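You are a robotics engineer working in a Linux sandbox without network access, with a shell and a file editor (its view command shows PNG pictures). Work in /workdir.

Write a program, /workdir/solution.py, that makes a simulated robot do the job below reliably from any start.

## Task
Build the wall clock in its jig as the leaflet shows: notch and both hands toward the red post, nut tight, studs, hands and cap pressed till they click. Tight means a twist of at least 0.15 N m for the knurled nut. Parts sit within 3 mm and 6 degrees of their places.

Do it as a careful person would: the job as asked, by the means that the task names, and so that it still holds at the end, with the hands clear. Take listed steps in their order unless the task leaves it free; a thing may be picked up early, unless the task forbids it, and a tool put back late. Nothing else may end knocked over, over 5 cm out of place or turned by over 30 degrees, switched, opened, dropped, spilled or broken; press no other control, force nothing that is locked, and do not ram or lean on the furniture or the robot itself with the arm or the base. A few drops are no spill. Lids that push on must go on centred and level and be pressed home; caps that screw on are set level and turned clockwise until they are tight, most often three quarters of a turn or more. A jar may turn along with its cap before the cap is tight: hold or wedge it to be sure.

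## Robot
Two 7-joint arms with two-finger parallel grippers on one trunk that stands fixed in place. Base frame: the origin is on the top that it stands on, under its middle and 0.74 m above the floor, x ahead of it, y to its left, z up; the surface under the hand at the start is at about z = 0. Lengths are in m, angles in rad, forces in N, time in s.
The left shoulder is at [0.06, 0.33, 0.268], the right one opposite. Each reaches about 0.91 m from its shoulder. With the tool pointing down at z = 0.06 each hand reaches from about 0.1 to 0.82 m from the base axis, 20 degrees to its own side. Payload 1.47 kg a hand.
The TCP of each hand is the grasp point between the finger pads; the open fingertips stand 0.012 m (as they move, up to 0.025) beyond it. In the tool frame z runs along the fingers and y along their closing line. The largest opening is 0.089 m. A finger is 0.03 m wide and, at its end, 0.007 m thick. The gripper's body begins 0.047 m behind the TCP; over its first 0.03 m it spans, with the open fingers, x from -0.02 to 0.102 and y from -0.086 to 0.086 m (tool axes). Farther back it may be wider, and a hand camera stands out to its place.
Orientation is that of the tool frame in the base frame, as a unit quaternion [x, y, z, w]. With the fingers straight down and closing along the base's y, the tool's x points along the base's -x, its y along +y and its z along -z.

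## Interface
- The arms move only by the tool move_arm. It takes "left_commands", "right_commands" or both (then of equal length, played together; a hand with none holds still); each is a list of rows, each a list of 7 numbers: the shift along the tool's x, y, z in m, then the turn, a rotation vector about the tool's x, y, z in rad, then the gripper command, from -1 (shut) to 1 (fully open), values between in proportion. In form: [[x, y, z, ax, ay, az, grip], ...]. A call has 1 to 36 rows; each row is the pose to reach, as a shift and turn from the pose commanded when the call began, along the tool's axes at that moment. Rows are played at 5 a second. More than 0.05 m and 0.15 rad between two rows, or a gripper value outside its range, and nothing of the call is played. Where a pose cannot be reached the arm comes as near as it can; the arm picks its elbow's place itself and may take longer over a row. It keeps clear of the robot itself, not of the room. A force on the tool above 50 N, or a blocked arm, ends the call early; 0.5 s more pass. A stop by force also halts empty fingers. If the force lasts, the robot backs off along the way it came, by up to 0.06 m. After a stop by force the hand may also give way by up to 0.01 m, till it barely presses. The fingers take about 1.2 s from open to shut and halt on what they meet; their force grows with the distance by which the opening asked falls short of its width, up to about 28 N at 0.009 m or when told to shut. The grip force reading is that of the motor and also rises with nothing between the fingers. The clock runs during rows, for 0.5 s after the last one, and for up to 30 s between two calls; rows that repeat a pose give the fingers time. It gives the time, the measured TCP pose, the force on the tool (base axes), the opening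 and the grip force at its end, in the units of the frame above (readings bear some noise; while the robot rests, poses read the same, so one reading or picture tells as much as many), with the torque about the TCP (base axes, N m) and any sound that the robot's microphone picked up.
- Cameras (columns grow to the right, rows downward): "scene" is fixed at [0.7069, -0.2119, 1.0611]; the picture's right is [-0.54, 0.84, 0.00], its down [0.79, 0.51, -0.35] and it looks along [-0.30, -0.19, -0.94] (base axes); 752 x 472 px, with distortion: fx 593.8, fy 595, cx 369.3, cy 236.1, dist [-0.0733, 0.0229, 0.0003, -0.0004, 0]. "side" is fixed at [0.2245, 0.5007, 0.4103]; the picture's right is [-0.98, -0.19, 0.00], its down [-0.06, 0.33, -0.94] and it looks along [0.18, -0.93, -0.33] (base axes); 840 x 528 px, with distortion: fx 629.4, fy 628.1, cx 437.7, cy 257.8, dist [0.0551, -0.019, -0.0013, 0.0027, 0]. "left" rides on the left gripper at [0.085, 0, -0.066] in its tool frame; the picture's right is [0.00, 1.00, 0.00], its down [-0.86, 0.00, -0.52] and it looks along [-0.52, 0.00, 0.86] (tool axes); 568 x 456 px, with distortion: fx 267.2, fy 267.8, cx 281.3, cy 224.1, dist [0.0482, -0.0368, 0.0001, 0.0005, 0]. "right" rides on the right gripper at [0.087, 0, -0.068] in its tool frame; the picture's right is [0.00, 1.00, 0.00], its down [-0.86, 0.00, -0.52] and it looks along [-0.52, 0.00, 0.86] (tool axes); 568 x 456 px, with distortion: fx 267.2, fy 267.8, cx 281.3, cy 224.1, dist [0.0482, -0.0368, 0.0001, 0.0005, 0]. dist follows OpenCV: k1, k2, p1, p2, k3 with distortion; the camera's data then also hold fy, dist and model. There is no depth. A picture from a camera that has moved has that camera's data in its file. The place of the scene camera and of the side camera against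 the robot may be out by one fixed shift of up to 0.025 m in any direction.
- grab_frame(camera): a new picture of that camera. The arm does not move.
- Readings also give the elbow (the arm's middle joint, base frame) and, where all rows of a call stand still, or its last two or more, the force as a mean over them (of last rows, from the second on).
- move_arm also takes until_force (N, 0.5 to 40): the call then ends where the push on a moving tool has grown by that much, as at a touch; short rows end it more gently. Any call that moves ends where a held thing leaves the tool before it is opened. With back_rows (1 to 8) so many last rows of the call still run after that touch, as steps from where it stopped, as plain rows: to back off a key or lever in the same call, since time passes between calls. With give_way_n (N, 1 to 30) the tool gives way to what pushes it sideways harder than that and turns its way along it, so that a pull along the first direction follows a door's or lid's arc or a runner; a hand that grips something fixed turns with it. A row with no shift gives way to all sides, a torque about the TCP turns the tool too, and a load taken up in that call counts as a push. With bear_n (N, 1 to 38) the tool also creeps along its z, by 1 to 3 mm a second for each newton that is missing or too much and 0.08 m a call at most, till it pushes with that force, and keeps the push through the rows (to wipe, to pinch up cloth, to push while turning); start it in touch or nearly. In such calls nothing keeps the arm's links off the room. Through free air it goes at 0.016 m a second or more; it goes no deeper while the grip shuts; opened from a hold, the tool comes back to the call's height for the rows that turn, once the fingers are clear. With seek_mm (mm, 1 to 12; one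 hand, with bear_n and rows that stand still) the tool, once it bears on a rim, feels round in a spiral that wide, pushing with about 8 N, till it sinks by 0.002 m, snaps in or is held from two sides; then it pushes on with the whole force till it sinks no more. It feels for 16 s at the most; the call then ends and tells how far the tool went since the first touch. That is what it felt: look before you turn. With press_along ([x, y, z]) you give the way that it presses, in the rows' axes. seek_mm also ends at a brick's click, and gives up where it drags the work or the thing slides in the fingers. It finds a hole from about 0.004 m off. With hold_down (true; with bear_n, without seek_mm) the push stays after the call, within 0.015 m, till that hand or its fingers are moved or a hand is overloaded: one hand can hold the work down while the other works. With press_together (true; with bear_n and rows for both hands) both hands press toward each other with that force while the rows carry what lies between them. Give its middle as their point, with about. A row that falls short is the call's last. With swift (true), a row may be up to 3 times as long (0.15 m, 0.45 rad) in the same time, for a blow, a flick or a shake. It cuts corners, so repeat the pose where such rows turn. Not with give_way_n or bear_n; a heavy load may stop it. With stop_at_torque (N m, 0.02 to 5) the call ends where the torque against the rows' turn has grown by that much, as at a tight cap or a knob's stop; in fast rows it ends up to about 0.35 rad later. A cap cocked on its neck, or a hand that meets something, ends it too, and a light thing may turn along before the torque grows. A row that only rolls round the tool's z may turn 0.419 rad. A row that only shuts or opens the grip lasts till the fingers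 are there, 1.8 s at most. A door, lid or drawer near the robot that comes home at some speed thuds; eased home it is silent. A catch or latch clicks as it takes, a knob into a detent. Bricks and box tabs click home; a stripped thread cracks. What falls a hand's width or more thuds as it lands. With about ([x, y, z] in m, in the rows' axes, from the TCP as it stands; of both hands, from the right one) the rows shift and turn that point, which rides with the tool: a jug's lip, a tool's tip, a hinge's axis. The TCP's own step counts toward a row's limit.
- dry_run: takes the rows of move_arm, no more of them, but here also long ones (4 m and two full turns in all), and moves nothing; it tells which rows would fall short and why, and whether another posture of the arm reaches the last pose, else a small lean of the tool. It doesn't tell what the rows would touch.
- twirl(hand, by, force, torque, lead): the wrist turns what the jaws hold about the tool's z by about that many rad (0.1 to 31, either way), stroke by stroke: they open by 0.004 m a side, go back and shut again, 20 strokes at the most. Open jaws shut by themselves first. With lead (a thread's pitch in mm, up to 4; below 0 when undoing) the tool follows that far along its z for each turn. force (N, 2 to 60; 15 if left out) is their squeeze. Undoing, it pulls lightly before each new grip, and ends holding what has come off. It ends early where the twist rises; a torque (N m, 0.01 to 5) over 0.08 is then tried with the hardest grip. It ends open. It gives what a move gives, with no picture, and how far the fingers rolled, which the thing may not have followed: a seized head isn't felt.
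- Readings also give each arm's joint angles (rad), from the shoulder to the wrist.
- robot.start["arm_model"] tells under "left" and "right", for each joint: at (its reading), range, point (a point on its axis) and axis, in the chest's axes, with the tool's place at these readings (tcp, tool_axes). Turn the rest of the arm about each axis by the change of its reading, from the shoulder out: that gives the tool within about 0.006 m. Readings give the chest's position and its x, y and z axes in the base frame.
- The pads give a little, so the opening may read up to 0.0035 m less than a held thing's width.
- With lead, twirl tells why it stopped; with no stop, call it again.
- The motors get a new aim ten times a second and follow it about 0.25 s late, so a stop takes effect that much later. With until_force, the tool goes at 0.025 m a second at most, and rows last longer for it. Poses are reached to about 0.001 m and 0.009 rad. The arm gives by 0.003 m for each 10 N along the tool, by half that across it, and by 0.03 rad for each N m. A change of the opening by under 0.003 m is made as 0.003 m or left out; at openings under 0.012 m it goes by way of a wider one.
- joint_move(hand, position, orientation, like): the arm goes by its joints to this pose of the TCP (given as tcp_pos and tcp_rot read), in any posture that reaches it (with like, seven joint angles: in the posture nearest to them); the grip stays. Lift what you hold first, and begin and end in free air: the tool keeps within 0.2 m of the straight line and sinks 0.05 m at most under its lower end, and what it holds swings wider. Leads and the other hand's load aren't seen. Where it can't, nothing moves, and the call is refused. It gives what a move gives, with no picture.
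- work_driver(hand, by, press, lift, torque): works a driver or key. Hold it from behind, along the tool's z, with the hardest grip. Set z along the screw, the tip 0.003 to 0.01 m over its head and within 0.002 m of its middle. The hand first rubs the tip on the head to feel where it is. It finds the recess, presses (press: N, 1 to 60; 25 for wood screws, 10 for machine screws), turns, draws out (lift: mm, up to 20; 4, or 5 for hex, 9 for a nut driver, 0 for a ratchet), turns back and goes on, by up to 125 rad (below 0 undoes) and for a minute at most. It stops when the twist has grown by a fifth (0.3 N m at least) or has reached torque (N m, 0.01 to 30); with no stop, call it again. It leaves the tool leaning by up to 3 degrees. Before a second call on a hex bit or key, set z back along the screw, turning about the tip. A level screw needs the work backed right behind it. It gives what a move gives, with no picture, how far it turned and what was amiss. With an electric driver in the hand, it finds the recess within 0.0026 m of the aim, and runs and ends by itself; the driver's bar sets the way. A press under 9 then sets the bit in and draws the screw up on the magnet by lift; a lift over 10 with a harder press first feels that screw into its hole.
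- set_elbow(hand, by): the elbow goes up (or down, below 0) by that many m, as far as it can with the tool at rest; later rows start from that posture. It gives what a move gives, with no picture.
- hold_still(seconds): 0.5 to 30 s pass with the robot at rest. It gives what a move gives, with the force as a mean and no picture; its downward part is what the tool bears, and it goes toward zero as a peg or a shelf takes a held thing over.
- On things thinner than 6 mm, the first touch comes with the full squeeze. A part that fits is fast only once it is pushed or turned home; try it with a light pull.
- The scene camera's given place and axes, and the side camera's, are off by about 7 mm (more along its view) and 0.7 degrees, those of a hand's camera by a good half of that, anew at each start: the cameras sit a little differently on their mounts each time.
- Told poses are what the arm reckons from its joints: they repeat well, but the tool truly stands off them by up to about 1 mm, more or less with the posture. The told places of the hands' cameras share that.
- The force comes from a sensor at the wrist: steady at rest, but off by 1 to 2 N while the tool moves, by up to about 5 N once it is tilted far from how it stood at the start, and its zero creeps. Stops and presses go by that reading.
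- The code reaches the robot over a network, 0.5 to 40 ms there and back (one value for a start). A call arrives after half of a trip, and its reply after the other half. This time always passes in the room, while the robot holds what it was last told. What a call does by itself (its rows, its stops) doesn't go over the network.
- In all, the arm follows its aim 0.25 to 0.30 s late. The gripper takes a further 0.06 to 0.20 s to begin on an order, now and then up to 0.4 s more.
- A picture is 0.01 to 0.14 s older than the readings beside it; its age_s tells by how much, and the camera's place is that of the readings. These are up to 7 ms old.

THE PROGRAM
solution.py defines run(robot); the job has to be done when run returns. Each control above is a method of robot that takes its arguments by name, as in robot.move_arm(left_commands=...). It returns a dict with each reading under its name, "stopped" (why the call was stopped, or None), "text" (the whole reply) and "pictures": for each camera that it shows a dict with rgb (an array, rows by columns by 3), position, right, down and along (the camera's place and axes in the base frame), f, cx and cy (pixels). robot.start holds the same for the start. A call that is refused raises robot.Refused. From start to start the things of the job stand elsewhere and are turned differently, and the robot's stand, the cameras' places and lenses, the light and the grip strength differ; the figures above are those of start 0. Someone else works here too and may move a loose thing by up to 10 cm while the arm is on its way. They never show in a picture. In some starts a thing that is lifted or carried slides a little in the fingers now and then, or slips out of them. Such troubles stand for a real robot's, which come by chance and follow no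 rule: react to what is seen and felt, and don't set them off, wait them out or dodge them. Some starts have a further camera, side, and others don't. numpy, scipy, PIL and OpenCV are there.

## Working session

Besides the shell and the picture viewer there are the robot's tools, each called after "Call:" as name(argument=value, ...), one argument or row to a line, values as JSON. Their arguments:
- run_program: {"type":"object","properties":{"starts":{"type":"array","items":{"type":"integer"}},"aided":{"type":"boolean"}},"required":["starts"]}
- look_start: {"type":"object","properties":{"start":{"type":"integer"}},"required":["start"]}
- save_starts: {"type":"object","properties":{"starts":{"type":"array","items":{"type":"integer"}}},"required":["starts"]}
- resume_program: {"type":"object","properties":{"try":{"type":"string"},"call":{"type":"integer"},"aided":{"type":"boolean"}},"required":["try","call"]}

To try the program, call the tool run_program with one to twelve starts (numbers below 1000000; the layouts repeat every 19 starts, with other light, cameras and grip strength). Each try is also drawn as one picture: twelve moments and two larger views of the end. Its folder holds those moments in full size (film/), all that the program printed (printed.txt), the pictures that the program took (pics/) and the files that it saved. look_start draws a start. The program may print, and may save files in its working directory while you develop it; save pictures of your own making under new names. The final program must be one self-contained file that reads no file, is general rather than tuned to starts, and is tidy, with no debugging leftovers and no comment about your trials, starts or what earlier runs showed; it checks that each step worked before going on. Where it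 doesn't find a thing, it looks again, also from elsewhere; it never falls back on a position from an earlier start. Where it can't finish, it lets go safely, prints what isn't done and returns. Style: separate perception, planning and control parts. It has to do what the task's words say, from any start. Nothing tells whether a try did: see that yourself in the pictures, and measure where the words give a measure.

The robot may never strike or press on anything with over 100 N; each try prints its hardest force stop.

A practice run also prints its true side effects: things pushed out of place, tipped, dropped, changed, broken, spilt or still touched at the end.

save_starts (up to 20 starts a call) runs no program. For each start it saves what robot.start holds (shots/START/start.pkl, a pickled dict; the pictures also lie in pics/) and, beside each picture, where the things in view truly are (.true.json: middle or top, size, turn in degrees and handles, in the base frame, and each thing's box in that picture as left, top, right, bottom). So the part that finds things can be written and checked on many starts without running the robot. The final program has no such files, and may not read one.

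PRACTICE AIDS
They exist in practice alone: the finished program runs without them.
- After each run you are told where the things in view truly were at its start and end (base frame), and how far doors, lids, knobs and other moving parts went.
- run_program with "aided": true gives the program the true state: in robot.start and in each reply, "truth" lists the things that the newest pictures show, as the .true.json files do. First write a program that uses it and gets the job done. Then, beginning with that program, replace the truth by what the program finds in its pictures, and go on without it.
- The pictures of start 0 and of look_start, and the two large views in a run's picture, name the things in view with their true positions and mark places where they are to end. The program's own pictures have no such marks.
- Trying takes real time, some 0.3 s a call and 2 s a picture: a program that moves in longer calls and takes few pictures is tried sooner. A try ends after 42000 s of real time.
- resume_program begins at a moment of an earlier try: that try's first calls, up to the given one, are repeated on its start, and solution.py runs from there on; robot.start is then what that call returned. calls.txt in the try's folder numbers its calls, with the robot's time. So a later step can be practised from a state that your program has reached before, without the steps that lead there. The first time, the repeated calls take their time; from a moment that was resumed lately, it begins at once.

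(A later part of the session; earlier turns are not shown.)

```bash
cd /workdir && cat src/45_rig.py src/47_scout.py
```

```text
class Rig:
    """The working arm with its camera and its load, moving among the things on the bench."""

    SIGHTING_OFFSETS = [(-0.05, 0, 0), (-0.03, 0.04, 0), (-0.03, -0.04, 0), (0, 0.045, 0), (0, -0.045, 0), (0, 0, -0.01)]

    def __init__(self, arm, bench):
        self.arm, self.bench = arm, bench
        self.mount = np.eye(4)
        self.load = None
        self.dropped = None  # what has slipped out, and where
        self.snaps_at_take = 0

    @property
    def load_pose(self):
        return self.arm.pose @ self.load.held

    def balls(self, opening=None):
        balls = gripper_balls(self.arm.opening if opening is None else opening)
        return balls if self.load is None else np.r_[balls, self.load.balls()]

    def rate(self, chains, margin=0.004, opening=None, solids=None):
        """For each chain of poses, the cost of passing it, and the postures along it."""
        solids = self.bench.obstacles() if solids is None else solids
        rated = self.arm.planner.postures(chains, self.balls(opening), solids, self.arm.posture, margin) if len(chains) else []
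        return np.array([cost for cost, _ in rated]), [postures for _, postures in rated]

    def go(self, chains, margin=0.004, bias=0.0, opening=None, solids=None):
        """Goes to the start of the best chain of poses that the arm can pass, and tells which it is, or None."""
        costs, postures = self.rate(chains, margin, opening, solids)
        costs = costs + bias
        for index in np.argsort(costs)[:min(4, np.isfinite(costs).sum())]:
            for _ in range(2):
                route = self.arm.planner.path(self.arm.posture, postures[index][0], self.balls(), self.bench.obstacles())
                if route is None:
                    log('no path', index)  #DBG
                    break
                arrived = self.arm.follow(route, chains[index][0])
                self.check_load()
                if arrived:
                    if len(chains[index]) == 1 or self.arm.can_pass(chains[index][1:]):
                        return index
                    break
        log('NO WAY', len(chains), np.isfinite(costs).sum())  #DBG
        return None

    def reach(self, chains, place_name, **options):
        index = self.go(chains, **options)
        if index is None:
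            raise Trouble(f"the arm found no way to {place_name}")
        return index

    def rise(self, height):
        """Lifts the tool until the fingertips stand at least at this height."""
        missing = height - lowest_corner(self.arm.aim)
        if missing > 0.002:
            self.arm.shift(missing * Z, stride=0.02)

    # Looking

    def view(self, name='v'):
        self.arm.wait(0.5)
        view = View(self.arm.picture(), self.mount, self.arm.pose, self.arm.opening)
        _snap(self, name)  #DBG
        return view

    def arm_solids(self):
        """The whole arm as it stands, for the pictures of a fixed camera."""
        centres, radii = self.arm.kinematics.balls(self.arm.posture, gripper_balls(self.arm.opening)[-23:])
        return self.arm.planner.own_base + self.bench.other_arm + [Ball(*ball) for ball in zip(centres[0], radii)]

    def screens(self, but=None):
        """What may hide a thing from the hand camera."""
        return self.bench.room()[1:4] + self.bench.things(but) + self.bench.other_arm + self.arm.planner.own_base

    def look_at(self, target, distance, azimuths=ALL_ROUND, elevations=(1.3,), but=None, name='v'):
        """A view of a target from one of these directions, earlier elevations preferred, or None."""
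        options = [(viewpoint(target, distance, azimuth, elevation), 0.4 * rank)
                   for rank, elevation in enumerate(elevations) for azimuth in azimuths]
        screens = self.screens(but)
        options = [(pose, bias) for pose, bias in options if not hidden(screens, place(pose, CAMERA_PLACE), target[None], 0.004)[0]]
        if self.go([[pose] for pose, _ in options], 0.008, np.array([bias for _, bias in options])) is None:
            return None
        return self.view(name)

    def look_twice(self, target, distance, elevations, but=None, name='v'):
        """Views of a target from two sides, as far as the arm gets there."""
        first = self.look_at(target, distance, ALL_ROUND, elevations, but, name)
        if first is None:
            return []
        away = first.eye - target
        azimuths = np.arctan2(away[1], away[0]) + np.array([1.0, -1.0, 1.5, -1.5, 2.1, -2.1])
        second = self.look_at(target, distance, azimuths, elevations, but, name)
        return [first] if second is None else [first, second]

    # Taking and setting down

    def approach(self, grasps, but, margin, bias=0.0):
        """Brings the open hand over the best of the grasps. Gives that grasp and two views of the part, or None."""
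        solids = self.bench.obstacles(but)
        costs = np.array([grasp.cost for grasp in grasps]) + bias
        for opening in {grasp.width + grasp.gap for grasp in grasps}:
            group = [index for index, grasp in enumerate(grasps) if grasp.width + grasp.gap == opening]
            costs[group] += self.rate([grasps[index].chain() for index in group], margin, opening, solids)[0]
        for index in np.argsort(costs)[:min(3, np.isfinite(costs).sum())]:
            grasp = grasps[index]
            self.arm.set_opening(grasp.width + grasp.gap)
            chains = [[grasp.back(0.055) @ make_pose(offset), grasp.back(0.04) @ make_pose(np.array(offset) / 2), *grasp.chain()]
                      for offset in self.SIGHTING_OFFSETS]
            if self.go(chains, margin, 0.3 * np.arange(len(chains)), grasp.width + grasp.gap, solids) is not None:
                aside = self.view('aside')
                if not self.arm.move(grasp.back(0.025), until_force=6):
                    raise Trouble("the hand met something on its way to a part")
                return grasp, [aside, self.view('hover')]
        return None

    def take(self, grasp, thing, pose, squeeze=0.0):
        """Lowers the hand into a grasp, shuts it to the opening `squeeze` and lifts the thing that lies at the pose."""
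        arm, way, surface = self.arm, grasp.way, grasp.spare is not None
        arm.settle(grasp.back(0.015), -0.005 * way, 0.0004)
        touched = arm.touch((0.02 if surface else 0.015) * way, 2.5 if surface else 4, 0.002)
        short = (grasp.tool[:3, 3] - arm.pose[:3, 3]) @ way
        log('  take: touched', touched, 'short', mm(short))  #DBG
        if short > 0.0025:
            arm.move(grasp.back(0.04))
            raise Trouble(f"the fingers met something above the {thing.name}")
        if surface and (grasp.spare or not touched):
            arm.shift(-(grasp.spare if touched else 0.005) * way)
        arm.set_opening(squeeze)
        arm.wait(0.5)
        origin, caught = arm.pose, -0.0035 < arm.opening - grasp.width < 0.0025
        if caught:
            arm.lost_load = False
            self.load, self.snaps_at_take = Load(thing, squared(inverse(origin) @ pose), arm.opening, origin), arm.snaps
            log('  held', mm((inverse(origin) @ pose)[:3, 3]), mm(arm.opening))  #DBG
        else:
            arm.set_opening(grasp.width + grasp.gap)
        arm.move(grasp.back(0.035), stride=0.012)
        if not caught:
            raise Trouble(f"the fingers missed the {thing.name}")
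        self.check_load()

    def check_load(self):
        """Raises Trouble if what the hand held has left it."""
        if self.load is not None and (self.arm.opening < self.load.width - 0.0017 or self.arm.lost_load):
            self.dropped, self.load, self.arm.lost_load = (self.load.thing, self.load_pose[:3, 3]), None, False
            raise Trouble(f"the {self.dropped[0].name} slipped out of the fingers")

    def release(self, gap=0.008):
        width, self.load = self.load.width, None
        self.arm.set_opening(width + gap)
        self.arm.lost_load = False

    def set_down(self, tools, solids=None, bias=0.0):
        """Puts the load down with the tool at the best of these poses, and tells where it then lies."""
        chains = [[tool @ make_pose(-0.04 * Z), shifted(tool, 0.006 * Z)] for tool in tools]
        tool = tools[self.reach(chains, "a place to set its load down", margin=0.0, bias=bias, solids=solids)]
        self.arm.move(shifted(tool, 0.008 * Z), until_force=5)
        self.arm.touch(-0.011 * Z, 2.5)
        self.check_load()
        pose = self.load_pose
        self.release()
        self.arm.move(self.arm.aim @ make_pose(-0.04 * Z))
        return pose

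    # Fitting

    def insert(self, seat, search, start, force=2.5, seek=False, tries=9):
        """Lowers the load from the height `start` to its seat, trying offsets until it has passed all barriers."""
        arm, offset = self.arm, np.zeros(3)
        for _ in range(tries):
            above = seat @ flat_pose(*offset, start - seat[2, 3])
            arm.settle(above @ inverse(self.load.held), 0.004 * Z, about=self.load.held[:3, 3])
            self.check_load()
            landed = inverse(seat) @ self.load_pose
            for _ in range(3):
                touched = arm.touch((seat[2, 3] - 0.002 - self.load_pose[2, 3]) * Z, force)
                height = self.load_pose[2, 3]
                if not touched or height < seat[2, 3] + 0.008 or search.explains(height):
                    break
            log('  insert', self.load.thing.name, 'offset', mm(landed[:2, 3]), round(np.degrees(yaw_of(landed)), 2), 'stop', mm(height), touched)  #DBG
            if seek and not search.is_through(height):
                arm.seek()
                log('  seek', mm((inverse(seat) @ self.load_pose)[:2, 3]), mm(self.load_pose[2, 3]))  #DBG
            self.check_load()
            if search.is_through(self.load_pose[2, 3]):
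                return
            if 'peek' in _LOG: _LOG['peek']('stopped')  #DBG
            offset = search.stopped((*landed[:2, 3], yaw_of(landed)), height)
            arm.shift((start - self.load_pose[2, 3]) * Z, stride=0.005)
        raise Trouble(f"the {self.load.thing.name} did not go on")

    def press_home(self, top, opening, yaws=ALL_ROUND):
        """Presses with the fingertips on a part whose top is at this point, and tells whether it clicked."""
        arm, snaps = self.arm, self.arm.snaps
        tools = [hand_down(top + fingertip(opening) * Z, yaw) for yaw in yaws]
        arm.set_opening(opening)
        nearest = min(tools, key=lambda tool: np.linalg.norm(turn_of(inverse(tool) @ arm.aim)))
        step = inverse(nearest) @ arm.aim
        if np.linalg.norm(step[:2, 3]) > 0.005 or np.linalg.norm(turn_of(step)) > 0.3:
            chains = [[shifted(tool, 0.03 * Z), shifted(tool, 0.004 * Z)] for tool in tools]
            nearest = tools[self.reach(chains, "a part that is to be pressed", margin=0.001)]
        arm.settle(shifted(nearest, 0.014 * Z), 0.005 * Z, 0.0004)
        for _ in range(2):
            touched = arm.touch((nearest[2, 3] - 0.004 - arm.aim[2, 3]) * Z, 2.5)
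            if not touched or arm.pose[2, 3] < nearest[2, 3] + 0.003:
                break
        log('  press from', mm(arm.pose[:3, 3] - nearest[:3, 3]), touched)  #DBG
        if touched:
            arm.press(40, 0.007)
        arm.move(shifted(nearest, 0.03 * Z))
        return arm.snaps > snaps


class Scout:
    """Takes the hand camera where it is needed to find and measure things, and enters them on the bench's map."""

    def __init__(self, rig):
        self.rig, self.bench = rig, rig.bench
        self.missing = [STUD_BODY] * 4 + [NUT_BODY, CAP_BODY]  # loose parts that have yet to be found
        self.scene_mount, self.scene_quality = None, 0.45

    def calibrate(self):
        """Measures the jig and, with it, how the hand camera sits on its mount. Gives the views that it took."""
        rig, bench, views = self.rig, self.bench, []
        overview = rig.look_at(place(bench.jig, (0.02, 0, 0.11)), 0.24, elevations=(1.4, 1.2), name='over')
        if overview is not None:
            turns = np.radians(np.arange(-15, 16, 1.5))
            bench.jig = search([overview], JIG_MARKS, (-0.07, -0.07), (0.07, 0.07), turns, bench.jig, 0.003)[0][1]
        first = yaw_of(rig.arm.pose)
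        for quarter in range(4):
            azimuths = first + quarter * np.pi / 2 + np.array([0.0, -0.3, 0.3])
            target = place(bench.jig, (0.012, 0.012, 0.068)) + (0.045 - 0.03 * quarter) * heading(azimuths[0] + np.pi / 2)
            views.append(rig.look_at(target, 0.19, azimuths, (1.3, 1.05) if quarter % 2 else (0.95, 1.2), name='jig'))
        views = [view for view in views if view is not None]
        if len(views) >= 3:
            guess = best_turn(views, jig_outline(), bench.jig, np.radians(np.arange(-21, 22, 3)), 27, jig_solids)
            if self.adopt_calibration(*calibrate(views, guess)):
                return views
        raise Trouble("the jig could not be measured")

    def adopt_calibration(self, mount, jig, support):
        log('calib', mm(mount[:3, 3]), np.degrees(turn_of(mount)), mm(jig[:3, 3]), np.degrees(yaw_of(jig)), support)  #DBG
        if support > 0.7:
            self.rig.mount, self.bench.jig, self.bench.shaft = mount, jig, jig
        return support > 0.7

    def survey(self, views=(), low=Bench.AREA_LOW, high=Bench.AREA_HIGH, sweep=0):
        """Adds views from above until the open spots of a part of the work area have been seen twice.

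        Each later sweep looks from other sides and from lower down."""
        bench, rig, views = self.bench, self.rig, list(views)
        solids = rig.screens() + ([leaflet_solid(bench.jig @ flat_pose(0.25, 0))] if bench.leaflet is None else [])
        spots = bench.surface(0.025, low, high).reshape(-1, 3) + 0.012 * Z
        spots = spots[distance_to(solids, spots) > 0.005]
        targets = [np.linspace(start + 0.13, end - 0.13, int((end - start) / 0.18) + 1) for start, end in zip(low, high)]
        poses = [viewpoint(place(bench.jig, target), 0.3 - 0.04 * min(sweep, 1), azimuth + 0.4 * sweep, (1.4, 1.05, 0.8)[sweep % 3])
                 for azimuth in np.arange(6) * np.pi / 3 for target in lattice(*targets, 0.0)]
        poses = [pose for pose, cost in zip(poses, rig.rate([[pose] for pose in poses], 0.015)[0]) if cost < 1.8]

        def covered(view):
            return view.sees(spots, solids, 0.004) & (np.linalg.norm(spots - view.eye, axis=1) < 0.42)

        example = views[0] if views else rig.view()
        covers = [covered(example.moved_to(pose)) for pose in poses]
        seen = sum(covered(view) * 1 for view in views) + np.zeros(len(spots))
        for _ in range(min(9, len(poses))):
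            gains = np.array([np.mean(cover * np.select([seen == 0, seen == 1], [1.0, 0.4])) for cover in covers])
            if gains.max() < 0.02:
                break
            picks = np.argsort(-gains)[:8]
            index = rig.go([[poses[pick]] for pick in picks], 0.015, -4 * gains[picks] / gains.max())
            if index is None:
                break
            views.append(rig.view('survey'))
            poses.pop(picks[index])
            seen += covers.pop(picks[index])
            log('survey', gains[picks[index]], np.mean(seen == 0), np.mean(seen == 1))  #DBG
        return views

    def take_stock(self, views):
        """Finds the leaflet, the parts board, the face and the loose parts."""
        bench = self.bench
        for sweep in range(3):
            views = self.survey(views if sweep == 0 else (), sweep=sweep)
            if sweep == 0 and not self.adopt_calibration(*calibrate(views, bench.jig, (4, 0))):
                views = [view.remounted(self.rig.mount) for view in views]
            if bench.leaflet is None:
                leaflet, support = find_leaflet(views, bench.jig, jig_solids(bench.jig))
                log('leaflet', mm(place(inverse(bench.jig), leaflet[:3, 3])), support)  #DBG
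                bench.leaflet = leaflet if support > 0.3 else None
            if bench.board is None:
                self.enter_board(views)
            if bench.face is None:
                self.enter_face(views)
            if bench.board is not None and bench.face is not None:
                self.enter_items(views)
                if not self.missing or sweep > 0:
                    return
        raise Trouble("the parts board or the clock face was not found")

    def enter_board(self, views):
        bench = self.bench
        board, support = find_board(views, bench.jig, Bench.AREA_LOW, Bench.AREA_HIGH, jig_solids(bench.jig))
        log('board', mm(place(inverse(bench.jig), board[:3, 3])), support)  #DBG
        if support > 0.45:
            bench.board = board
            bench.waiting = {part: board @ flat_pose(*part.slot, RIDGE_TOP) for part in bench.waiting or BOARD_PARTS}

    def enter_face(self, views):
        bench = self.bench
        face, support = find_face(views, bench.jig, Bench.AREA_LOW, Bench.AREA_HIGH, jig_solids(bench.jig))
        log('face', mm(place(inverse(bench.jig), face[:3, 3])), np.degrees(yaw_of(inverse(bench.jig) @ face)), support)  #DBG
        if support > 0.55:
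            bench.face = face
            bench.stand = face[:2, 3] if bench.stand is None else bench.stand

    def enter_items(self, views, low=Bench.AREA_LOW, high=Bench.AREA_HIGH):
        for item in find_items(views, self.bench.surface(0.002, low, high), self.rig.screens(), self.missing, self.bench.loose):
            self.bench.loose.append(item)
            self.missing.remove(item.body)
        log('missing', [body.name for body in self.missing])  #DBG

    def look_for(self, body, near=None):
        """Searches for a loose part, first round the point where it was last seen and then everywhere."""
        areas = [(Bench.AREA_LOW, Bench.AREA_HIGH, sweep) for sweep in range(3)]
        if near is not None:
            middle = place(inverse(self.bench.jig), near)[:2]
            areas = [(middle - 0.135, middle + 0.135, sweep) for sweep in range(2)] + areas
        count = self.missing.count(body)
        for low, high, sweep in areas:
            self.enter_items(self.survey((), low, high, sweep), low, high)
            if self.missing.count(body) < count:
                return
        raise Trouble(f"a {body.name} was not found")

    def lose(self, item):
        self.bench.loose.remove(item)
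        self.missing.append(item.body)

    def inspect(self, item):
        """Measures a loose part from close by and tells whether it is still there."""
        views = self.rig.look_twice(item.centre, 0.15, (1.1, 1.35, 0.8), name='inspect')
        level = self.bench.level_under(item)
        pose, mismatch = locate_body(views, item.body, item.centre, level, self.rig.screens() + self.bench.neighbours(item), item.pose)
        log('inspect', item.body.name, len(views), mm(place(pose, item.body.middle) - item.centre), pose[:3, 2], mismatch)  #DBG
        _tell(self.rig, item.body, pose)  #DBG
        if mismatch < MISMATCH_LIMIT:
            item.pose = pose
        return mismatch < MISMATCH_LIMIT

    def measure_face(self):
        """Measures the face on its stand from close by; if it is not where it was, searches for it."""
        bench = self.bench
        for sweep in range(3):
            views = self.rig.look_twice(bench.face[:3, 3] + 0.006 * Z, 0.21, (1.3, 1.1), name='face')
            solids = self.rig.screens(bench.face)
            disc, _ = best_fit(views, disc_outline(), [bench.face], (0.01, 0.01, 0.001, 1e-6, 1e-6, 1e-6), solids)
            face, support = fit_face(views, turn_to_notch(views, disc, solids), solids)
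            log('face', mm(place(inverse(bench.jig), face[:3, 3])), np.degrees(turn_of(inverse(bench.jig) @ face)), support)  #DBG
            _tell(self.rig, 'face', face)  #DBG
            if support > 0.6:
                bench.face = flat_pose(*face[:2, 3], yaw_of(face), face[2, 3])
                return
            self.enter_face(self.survey(sweep=sweep))
        raise Trouble("the clock face was not found on its stand")

    def measure_dial(self, views):
        """Measures the face in the jig and tells the share of its edges that was found."""
        bench = self.bench
        guess = shifted(bench.face_seat, FACE_THICKNESS * Z) if bench.dial is None else bench.dial
        solids = bench.fittings + jig_solids(bench.jig)[3:5] + ([Ball(self.rig.load_pose[:3, 3], 0.013)] if self.rig.load else [])
        dial, support = fit_face(views, guess, solids, (0.002, 0.002, 0.002, 0.005, 0.005, 0.01), 4)
        log('dial', mm(place(inverse(bench.jig), dial[:3, 3])), np.degrees(turn_of(inverse(bench.jig) @ dial)), support)  #DBG
        return dial, support

    def sight_shaft(self, stack):
        """Measures the shaft, on which the parts stand as high as `stack`, and gives the views that it took."""
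        bench = self.bench
        views = self.rig.look_twice(bench.shaft[:3, 3] + (SHAFT_TIP + 0.003) * Z, 0.135, (1.0, 1.2, 0.85), name='shaft')
        if stack < SHAFT_TIP - 0.008:
            shaft, support = locate_shaft(views, bench.shaft, stack, [])
            log('shaft', mm(place(inverse(bench.jig), shaft[:3, 3])), support, len(views))  #DBG
            if support > 0.5 and len(views) == 2 and np.linalg.norm((shaft - bench.jig)[:2, 3]) < 0.003:
                bench.shaft = flat_pose(*shaft[:2, 3], yaw_of(bench.jig))
        return views

    def align_scene_camera(self):
        """Corrects the fixed camera's place by the jig, if it now sees the jig better than before."""
        view, jig = View(self.rig.arm.picture("scene")), self.bench.jig
        _snap(self.rig, 'scene')  #DBG
        solids = jig_solids(jig) + self.rig.arm_solids()
        seen, support = fit_outline([view], jig_outline(), jig, solids, (0.02, 0.02, 0.015, 1e-6, 1e-6, 0.015), 24)
        quality = support * np.mean(view.sees(place(jig, ring(0.06, POST_TOP)), self.rig.arm_solids()))
        log('scene', mm((seen - jig)[:3, 3]), np.degrees(yaw_of(inverse(jig) @ seen)), support, quality)  #DBG
        if quality > self.scene_quality:
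            self.scene_mount, self.scene_quality = inverse(view.told) @ jig @ inverse(seen) @ view.told, quality

    def sight_held_face(self):
        """Corrects the face's pose in the fingers if the fixed camera shows that it has slid."""
        rig = self.rig
        if self.scene_mount is None:
            return
        rig.arm.wait(0.5)
        view, expected = View(rig.arm.picture("scene"), self.scene_mount), rig.load_pose @ make_pose(FACE_THICKNESS * Z)
        _snap(self.rig, 'heldface')  #DBG
        face, support = fit_face([view], expected, rig.arm_solids(), (0.005, 0.005, 1e-6, 1e-6, 1e-6, 0.05), 6)
        slide = inverse(expected) @ face
        log('held face', mm(slide[:3, 3]), np.degrees(yaw_of(slide)), support, 'at', mm(place(inverse(self.bench.jig), face[:3, 3])))  #DBG
        _tell(self.rig, 'face', expected)  #DBG
        if support > 0.6 and np.linalg.norm(slide[:2, 3]) + 0.1 * abs(yaw_of(slide)) > 0.002:
            rig.load.held = rig.load.held @ slide

    def sight_load(self):
        """Corrects the pose of a small part in the fingers if the hand camera shows that it has slid."""
        rig, view = self.rig, self.rig.view('held')
        rig.check_load()
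        thing = rig.load.thing
        if isinstance(thing, Part):
            pose, support = fit_outline([view], part_outline(thing), rig.load_pose, (), (0.002, 0.002, 0.001, 0.01, 0.01, 0.03 if thing.blade else 1e-4), 3, margin=0.0)
            log('in hand', thing.name, mm((inverse(view.tool) @ pose - rig.load.held)[:3, 3]), np.degrees(turn_of(inverse(rig.load_pose) @ pose)), support)  #DBG
        _tell(rig, thing, rig.load_pose)  #DBG
```

```bash
cd /workdir && cat src/30_planning.py src/32_bench.py
```

```text
# ======================================================================================================================
# Planning
# ======================================================================================================================

class Kinematics:
    """Forward and inverse kinematics of one arm, for many postures at a time."""

    def __init__(self, start, side):
        model = start["arm_model"][side]
        chest = make_pose(start["chest position"], np.array(start["chest axes"], float).T)
        self.reference = np.array(model["at"], float)
        self.limits = np.array(model["range"], float)
        self.points = place(chest, model["point"])
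        self.axes = unit(np.array(model["axis"], float) @ chest[:3, :3].T)
        self.shoulder = self.points[0]
        self.tool = chest @ make_pose(model["tcp"], Rotation.from_matrix(np.array(model["tool_axes"]).T).as_matrix())
        self.cross = np.cross(self.axes[:, None], -np.eye(3))
        elbow, wrist = self.points[3], self.points[5]
        forearm = self.axes[4] * ((elbow - wrist) @ self.axes[4])
        self.link_balls = [(2, self.shoulder + share * (self.points[2] - self.shoulder), 0.075) for share in (0.4, 0.7)]
        self.link_balls += [(3, elbow, 0.105), (3, wrist + 0.85 * forearm, 0.075)]
        self.link_balls += [(4, wrist + share * forearm, 0.06) for share in (0.6, 0.4, 0.2)]
        self.link_balls += [(5, wrist + share * self.axes[5], 0.048) for share in (-0.04, 0.0, 0.04)]

    def links(self, postures):
        """How each link has moved away from the reference posture: (n, 7, 4, 4)."""
        angles = (np.atleast_2d(postures) - self.reference)[..., None, None]
        steps = np.tile(np.eye(4), (len(angles), 7, 1, 1))
        steps[..., :3, :3] += np.sin(angles) * self.cross + (1 - np.cos(angles)) * (self.cross @ self.cross)
        steps[..., :3, 3] = self.points - np.einsum("njab,jb->nja", steps[..., :3, :3], self.points)
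        for joint in range(1, 7):
            steps[:, joint] = steps[:, joint - 1] @ steps[:, joint]
        return steps

    def forward(self, postures):
        return self.links(postures)[:, 6] @ self.tool

    def balls(self, postures, tool_balls):
        """Centres (n, m, 3) and radii (m) of the spheres that fill the arm's links and then the tool."""
        links = self.links(postures)
        tools = links[:, 6] @ self.tool
        on_links = np.stack([links[:, j, :3, :3] @ point + links[:, j, :3, 3] for j, point, _ in self.link_balls], 1)
        on_tool = np.einsum("nab,mb->nma", tools[:, :3, :3], tool_balls[:, :3]) + tools[:, None, :3, 3]
        return np.concatenate([on_links, on_tool], 1), np.r_[[r for _, _, r in self.link_balls], tool_balls[:, 3]]

    def jacobian(self, links, tips):
        """How the joints move and turn the tool's tip; turns count as the way of a point 0.25 m out."""
        axes = np.einsum("njab,jb->nja", links[..., :3, :3], self.axes)
        points = np.einsum("njab,jb->nja", links[..., :3, :3], self.points) + links[..., :3, 3]
        return np.concatenate([np.cross(axes, tips[:, None] - points), 0.25 * axes], 2).transpose(0, 2, 1)

    def compliance(self, posture):
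        """The matrix that tells how far the fingertips give under a force."""
        jacobian = self.jacobian(self.links(posture), place(self.forward(posture)[0], [0.025 * Z]))[0, :3]
        return 1.35e-3 * jacobian @ jacobian.T + 2.2e-4 * np.eye(3)

    def solve(self, targets, seeds, steps=45, settle=0.12):
        """Postures for the target poses, from one seed each, and whether they reach them."""
        postures = np.array(seeds, float)
        low, high = self.limits.T
        for step in range(steps):
            links = self.links(postures)
            tools = links[:, 6] @ self.tool
            error = np.c_[targets[:, :3, 3] - tools[:, :3, 3],
                          0.25 * turn_of(targets[:, :3, :3] @ tools[:, :3, :3].transpose(0, 2, 1))]
            jacobian = self.jacobian(links, tools[:, :3, 3])
            wish = np.maximum(low + 0.45 - postures, 0) - np.maximum(postures - high + 0.45, 0)
            wish[:, 2] -= settle * (postures[:, 2] - seeds[:, 2])
            wish *= step < steps - 8
            rest = error - np.einsum("nij,nj->ni", jacobian, wish)
            weights = np.linalg.solve(jacobian @ jacobian.transpose(0, 2, 1) + 2e-4 * np.eye(6), rest[..., None])
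            change = wish + (jacobian.transpose(0, 2, 1) @ weights)[..., 0]
            change /= np.maximum(1, np.abs(change).max(1, keepdims=True) / 0.4)
            postures = np.clip(postures + change, low + 0.08, high - 0.08)
        return postures, np.linalg.norm(error, axis=1) < 5e-4

    def seeds(self, target):
        """Elbow-up postures that face the target, with the wrist set in various ways."""
        wrist = place(target, (0, 0, -0.25)) - self.shoulder
        facing = np.arctan2(wrist[1], wrist[0]) * np.sign(self.axes[0, 2])
        wrists = [(0.0, 1.2)] if target[2, 2] < -0.8 else [(0.0, 1.2), (0.0, -0.6), (1.5, 1.2), (-1.5, 1.2)]
        shapes = [(0.0, 0.1, swivel, 2.0, roll, pitch) for swivel in (0.0, -0.7, 0.7) for roll, pitch in wrists]
        if np.hypot(*wrist[:2]) < 0.3:  # close in, the hand hangs under the forearm
            shapes += [(-side * 1.2 * swivel, -0.4, side * swivel, 2.7, -side * (3.1 - swivel), -0.7)
                       for side in (-1, 1) for swivel in (0.4, 0.8)]
        return np.array([(facing + shape[0], *shape[1:], spin) for shape in shapes for spin in (-2.0, 0.0, 2.0)])


class Planner:
    """Finds postures and joint paths that keep the arm, the gripper and its load clear of the room."""

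    LINK_MARGIN = 0.012

    def __init__(self, kinematics):
        self.kinematics = kinematics
        shoulder = kinematics.shoulder
        self.own_base = [Column(shoulder, 0.068, 0, 0.17), Ball(shoulder, 0.105)]
        self.no_hand_zone = [Column(shoulder, 0.079, 0, 0.17), Column(shoulder, 0.089, 0.05, 0.17), Ball(shoulder, 0.137)]

    def clearance(self, postures, tool_balls, solids):
        """The least gap between the arm and the solids in each posture; the links count as a little thicker."""
        centres, radii = self.kinematics.balls(postures, tool_balls)
        gaps, hand = distance_to(solids, centres), len(self.kinematics.link_balls)
        gaps[:, 5:hand] = np.minimum(gaps[:, 5:hand], distance_to(self.own_base, centres[:, 5:hand]))
        gaps[:, hand:] = np.minimum(gaps[:, hand:], distance_to(self.no_hand_zone, centres[:, hand:]))
        gaps[:, :hand] -= self.LINK_MARGIN
        return (gaps - radii).min(1)

    def strain(self, postures):
        """How awkward postures are: elbow swung out, joints near their limits, arm stretched."""
        low, high = self.kinematics.limits.T
        room = np.minimum(postures - low, high - postures)
        return (0.6 * postures[:, 2] ** 2 + 12 * (np.maximum(0.45 - room, 0) ** 2).sum(1)
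                + 6 * np.maximum(0.75 - postures[:, 3], 0) ** 2)

    def postures(self, chains, tool_balls, solids, near, margin=0.0):
        """For each chain of poses that the arm is to pass in one sweep: (cost, postures), or (inf, None)."""
        chains = np.array(chains)
        seeds = [self.kinematics.seeds(chain[0]) for chain in chains]
        owner = np.repeat(np.arange(len(chains)), [len(group) for group in seeds])
        postures, cost, found = np.concatenate(seeds), np.zeros(len(owner)), []
        for stage in range(chains.shape[1]):
            before = postures
            postures, good = self.kinematics.solve(chains[owner, stage], before, steps=20 if stage else 45)
            if stage:
                good &= np.abs(postures - before).max(1) < 1.0
            if good.any():
                good[good] = self.clearance(postures[good], tool_balls, solids) > margin
            found = [earlier[good] for earlier in found + [postures]]
            owner, postures = owner[good], postures[good]
            cost = np.maximum(cost[good], self.strain(postures))
            if not len(owner):
                return [(np.inf, None)] * len(chains)
        cost += 0.03 * np.abs(found[0] - near).sum(1)
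        best = [(np.inf, None)] * len(chains)
        for index in np.argsort(-cost):
            best[owner[index]] = (cost[index], [stage[index] for stage in found])
        return best

    def path(self, start, goal, tool_balls, solids, margin=0.012):
        """Postures between which straight joint moves lead from start to goal, or None."""
        at_start, at_goal = self.clearance(np.array([start, goal]), tool_balls, solids) - 0.001

        def free(first, last):
            line = np.linspace(first, last, int(np.abs(last - first).max() / 0.035) + 2)
            needed = np.minimum(margin, np.minimum(at_start + 0.02 * np.abs(line - start).max(1),
                                                   at_goal + 0.02 * np.abs(line - goal).max(1)))
            return bool(np.all(self.clearance(line, tool_balls, solids) > needed))

        if free(start, goal):
            return [start, goal]
        for rise in (0.04, 0.1, 0.18, 0.28):
            ends = np.array([start, goal])
            above, reached = self.kinematics.solve(make_pose(rise * Z) @ self.kinematics.forward(ends), ends)
            route = [start, *above[reached], goal]
            if all(free(*leg) for leg in zip(route, route[1:])):
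                return self.shorten(route, free)
        return self.explore(start, goal, free)

    def explore(self, start, goal, free):
        """Grows a random tree from either end until the two meet."""
        random = np.random.default_rng(0)
        low, high = self.kinematics.limits.T
        low = np.maximum(low + 0.1, np.minimum(start, goal) - 0.9)
        high = np.minimum(high - 0.1, np.maximum(start, goal) + 0.9)
        trees = [[[start]], [[goal]]]
        for attempt in range(700):
            mine, other = trees[attempt % 2], trees[1 - attempt % 2]
            aim = random.uniform(low, high)
            branch = min(mine, key=lambda route: np.linalg.norm(route[-1] - aim))
            node = branch[-1] + (aim - branch[-1]) * min(1, random.uniform(0.2, 1.0) / np.linalg.norm(aim - branch[-1]))
            if not free(branch[-1], node):
                continue
            mine.append(branch + [node])
            partner = min(other, key=lambda route: np.linalg.norm(route[-1] - node))
            if free(node, partner[-1]):
                route = mine[-1] + partner[::-1]
                return self.shorten(route[::-1] if attempt % 2 else route, free)
        return None

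    @staticmethod
    def shorten(route, free):
        short, index = [route[0]], 0
        while index < len(route) - 1:
            index = next(ahead for ahead in range(len(route) - 1, index, -1)
                         if ahead == index + 1 or free(route[index], route[ahead]))
            short.append(route[index])
        return short


def viewpoint(target, distance, azimuth, elevation):
    """The tool pose from which the hand camera sees a target, well clear of the fingers in the picture."""
    tool = hand_down(np.zeros(3), azimuth, np.pi / 2 - elevation - CAMERA_SLANT + 0.21)
    eye = target + distance * (heading(azimuth) * np.cos(elevation) + Z * np.sin(elevation))
    return shifted(tool, eye - place(tool, CAMERA_PLACE))


def gripper_solids(tools, opening):
    """The spheres of the gripper, at these poses, that come near the bench top."""
    balls = gripper_balls(opening)
    return [Ball(centre, radius) for tool in tools for centre, radius in zip(place(tool, balls[:, :3]), balls[:, 3])
            if centre[2] - radius < 0.04]


def leaflet_solid(leaflet, spare=0.0):
    length = LEAFLET_TOP * np.hypot(1, LEAFLET_SLOPE)
    return Box.spanning(leaflet @ make_pose(turn=np.arctan(LEAFLET_SLOPE) * Y),
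                        (-0.003, -LEAFLET_HALF_WIDTH - 0.005 - spare, 0), (0.2, LEAFLET_HALF_WIDTH + 0.005 + spare, length + 0.01))


class Bench:
    """What is known of the things on the bench. The work area is laid out in the jig's frame."""

    AREA_LOW, AREA_HIGH = (-0.31, -0.58), (0.31, 0.4)

    def __init__(self, jig):
        self.jig = self.shaft = jig
        self.board = self.leaflet = self.stand = None
        self.face = None  # while it lies on its stand
        self.dial = None  # the face once it is in the jig
        self.fittings = []  # solids of what has been mounted above the face
        self.waiting = {}  # poses of the parts that came on the board
        self.loose = []
        self.reserved = []  # space that loose parts have to stay out of
        self.other_arm = []

    @property
    def face_seat(self):
        """The pose of the face's underside with its hole on the shaft and its notch round the red post."""
        toward = place(self.jig, (*RED_POST, 0)) - self.shaft[:3, 3]
        return flat_pose(*self.shaft[:2, 3], np.arctan2(toward[1], toward[0]), FACE.seat)

    def room(self):
        """The bench top, the robot's trunk, and the space round the work area, which is taken to be occupied."""
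        return [Box.spanning(np.eye(4), (-2, -2, -1), (2, 2, 0)),
                Column(np.zeros(2), 0.025, 0, 1), Column(np.zeros(2), 0.052, 0, 0.085),
                Box.spanning(np.eye(4), (-0.13, -0.032, 0.08), (0.072, 0.032, 0.112)),
                Box.spanning(self.jig, (0.46, -2, 0), (1, 2, 2)),
                Box.spanning(self.jig, (-0.1, 0.42, 0), (1, 2, 0.06)), Box.spanning(self.jig, (-0.12, 0.58, 0), (1, 2, 0.3))]

    def things(self, but=None):
        """The things of the job, apart from the loose parts."""
        solids = jig_solids(self.jig) + self.fittings
        solids += [solid for part, pose in self.waiting.items() if part is not but for solid in part_solids(part, pose)]
        if self.board is not None:
            solids += board_solids(self.board)
        if self.leaflet is not None:
            solids.append(leaflet_solid(self.leaflet))
        if self.stand is not None:
            solids.append(Column(self.stand, STAND_RADIUS, 0, STAND_TOP))
        for face in (self.face, self.dial):
            if face is not None and face is not but:
                solids.append(Column(face[:2, 3], FACE_RADIUS, face[2, 3] - FACE_THICKNESS, face[2, 3]))
        return solids

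    def obstacles(self, but=None):
        solids = self.room() + self.things(but) + self.other_arm + [item.ball for item in self.loose if item is not but]
        if self.leaflet is None:
            solids.append(leaflet_solid(self.jig @ flat_pose(0.12, 0), 0.15))
        if self.board is None or self.stand is None:
            solids.append(Box.spanning(self.jig, (*self.AREA_LOW, 0), (*self.AREA_HIGH, 0.05)))
        return solids

    def level(self, points):
        """The height of the surface on which a loose part would lie at these points."""
        points = np.asarray(points, float)
        level = np.zeros(points.shape[:-1])
        for solid in jig_solids(self.jig)[:1] + (board_solids(self.board)[:1] if self.board is not None else []):
            inside = solid.distance(points * (1, 1, 0) + solid.pose[2, 3] * Z) < 0
            level = np.where(inside, 2 * solid.half[2], level)
        return level

    def level_under(self, item):
        """The height of the surface that a loose part rests on, which may be a higher one than that under its middle."""
        levels = self.level(item.centre + np.array([(0, 0, 0), *ring(0.004, 0)]))
        return float(levels[np.argmin(np.abs(levels - item.body.underside(item.pose)))])

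    def neighbours(self, item):
        return [other.ball for other in self.loose if other is not item]

    def elbow_room(self, item):
        return float(distance_to(self.neighbours(item) + self.things(), item.centre))

    def crowding(self, tools, opening):
        """How many loose parts the gripper would run into at these poses."""
        solids = gripper_solids(tools, opening)
        return sum(distance_to(solids, item.centre) < item.body.reach + 0.003 for item in self.loose)

    def reserve(self, passes):
        self.reserved = [ball for tool, opening in passes for ball in gripper_solids([tool], opening)]

    def surface(self, cell, low=AREA_LOW, high=AREA_HIGH):
        """A grid of points on the surfaces of a part of the work area."""
        steps = [np.arange(start, end, cell) for start, end in zip(low, high)]
        grid = place(self.jig, np.stack(np.meshgrid(*steps, [0.0], indexing="ij"), -1)[:, :, 0])
        grid[..., 2] = self.level(grid)
        return grid

    def in_the_way(self, item):
        """Whether a loose part lies where the face would hinder its pick, or where the hand has to pass."""
        room = 0.17 if item.body is STUD_BODY else 0.135
        return (np.linalg.norm((item.centre - self.jig[:3, 3])[:2]) < room
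                or distance_to(self.reserved, item.centre) < item.body.reach + 0.006)

    def free_spots(self, near, shoulder):
        """Open spots on the bench top, within easy reach, at which to put a loose part down; the nearest first."""
        spots = self.surface(0.02, (-0.24, -0.52), (0.3, 0.36)).reshape(-1, 3)
        solids = self.obstacles()[1:] + [Column(shoulder, 0.068, 0, 1)]
        reach = np.linalg.norm((spots - shoulder)[:, :2], axis=1)
        spots = spots[(distance_to(solids + self.reserved, spots + 0.008 * Z) > 0.042) & (distance_to(solids, spots + 0.17 * Z) > 0.11)
                      & (np.linalg.norm(spots - self.jig[:3, 3], axis=1) > 0.19) & (reach > 0.27) & (reach < 0.72)]
        return spots[np.argsort(np.linalg.norm(spots - near, axis=1))]
```

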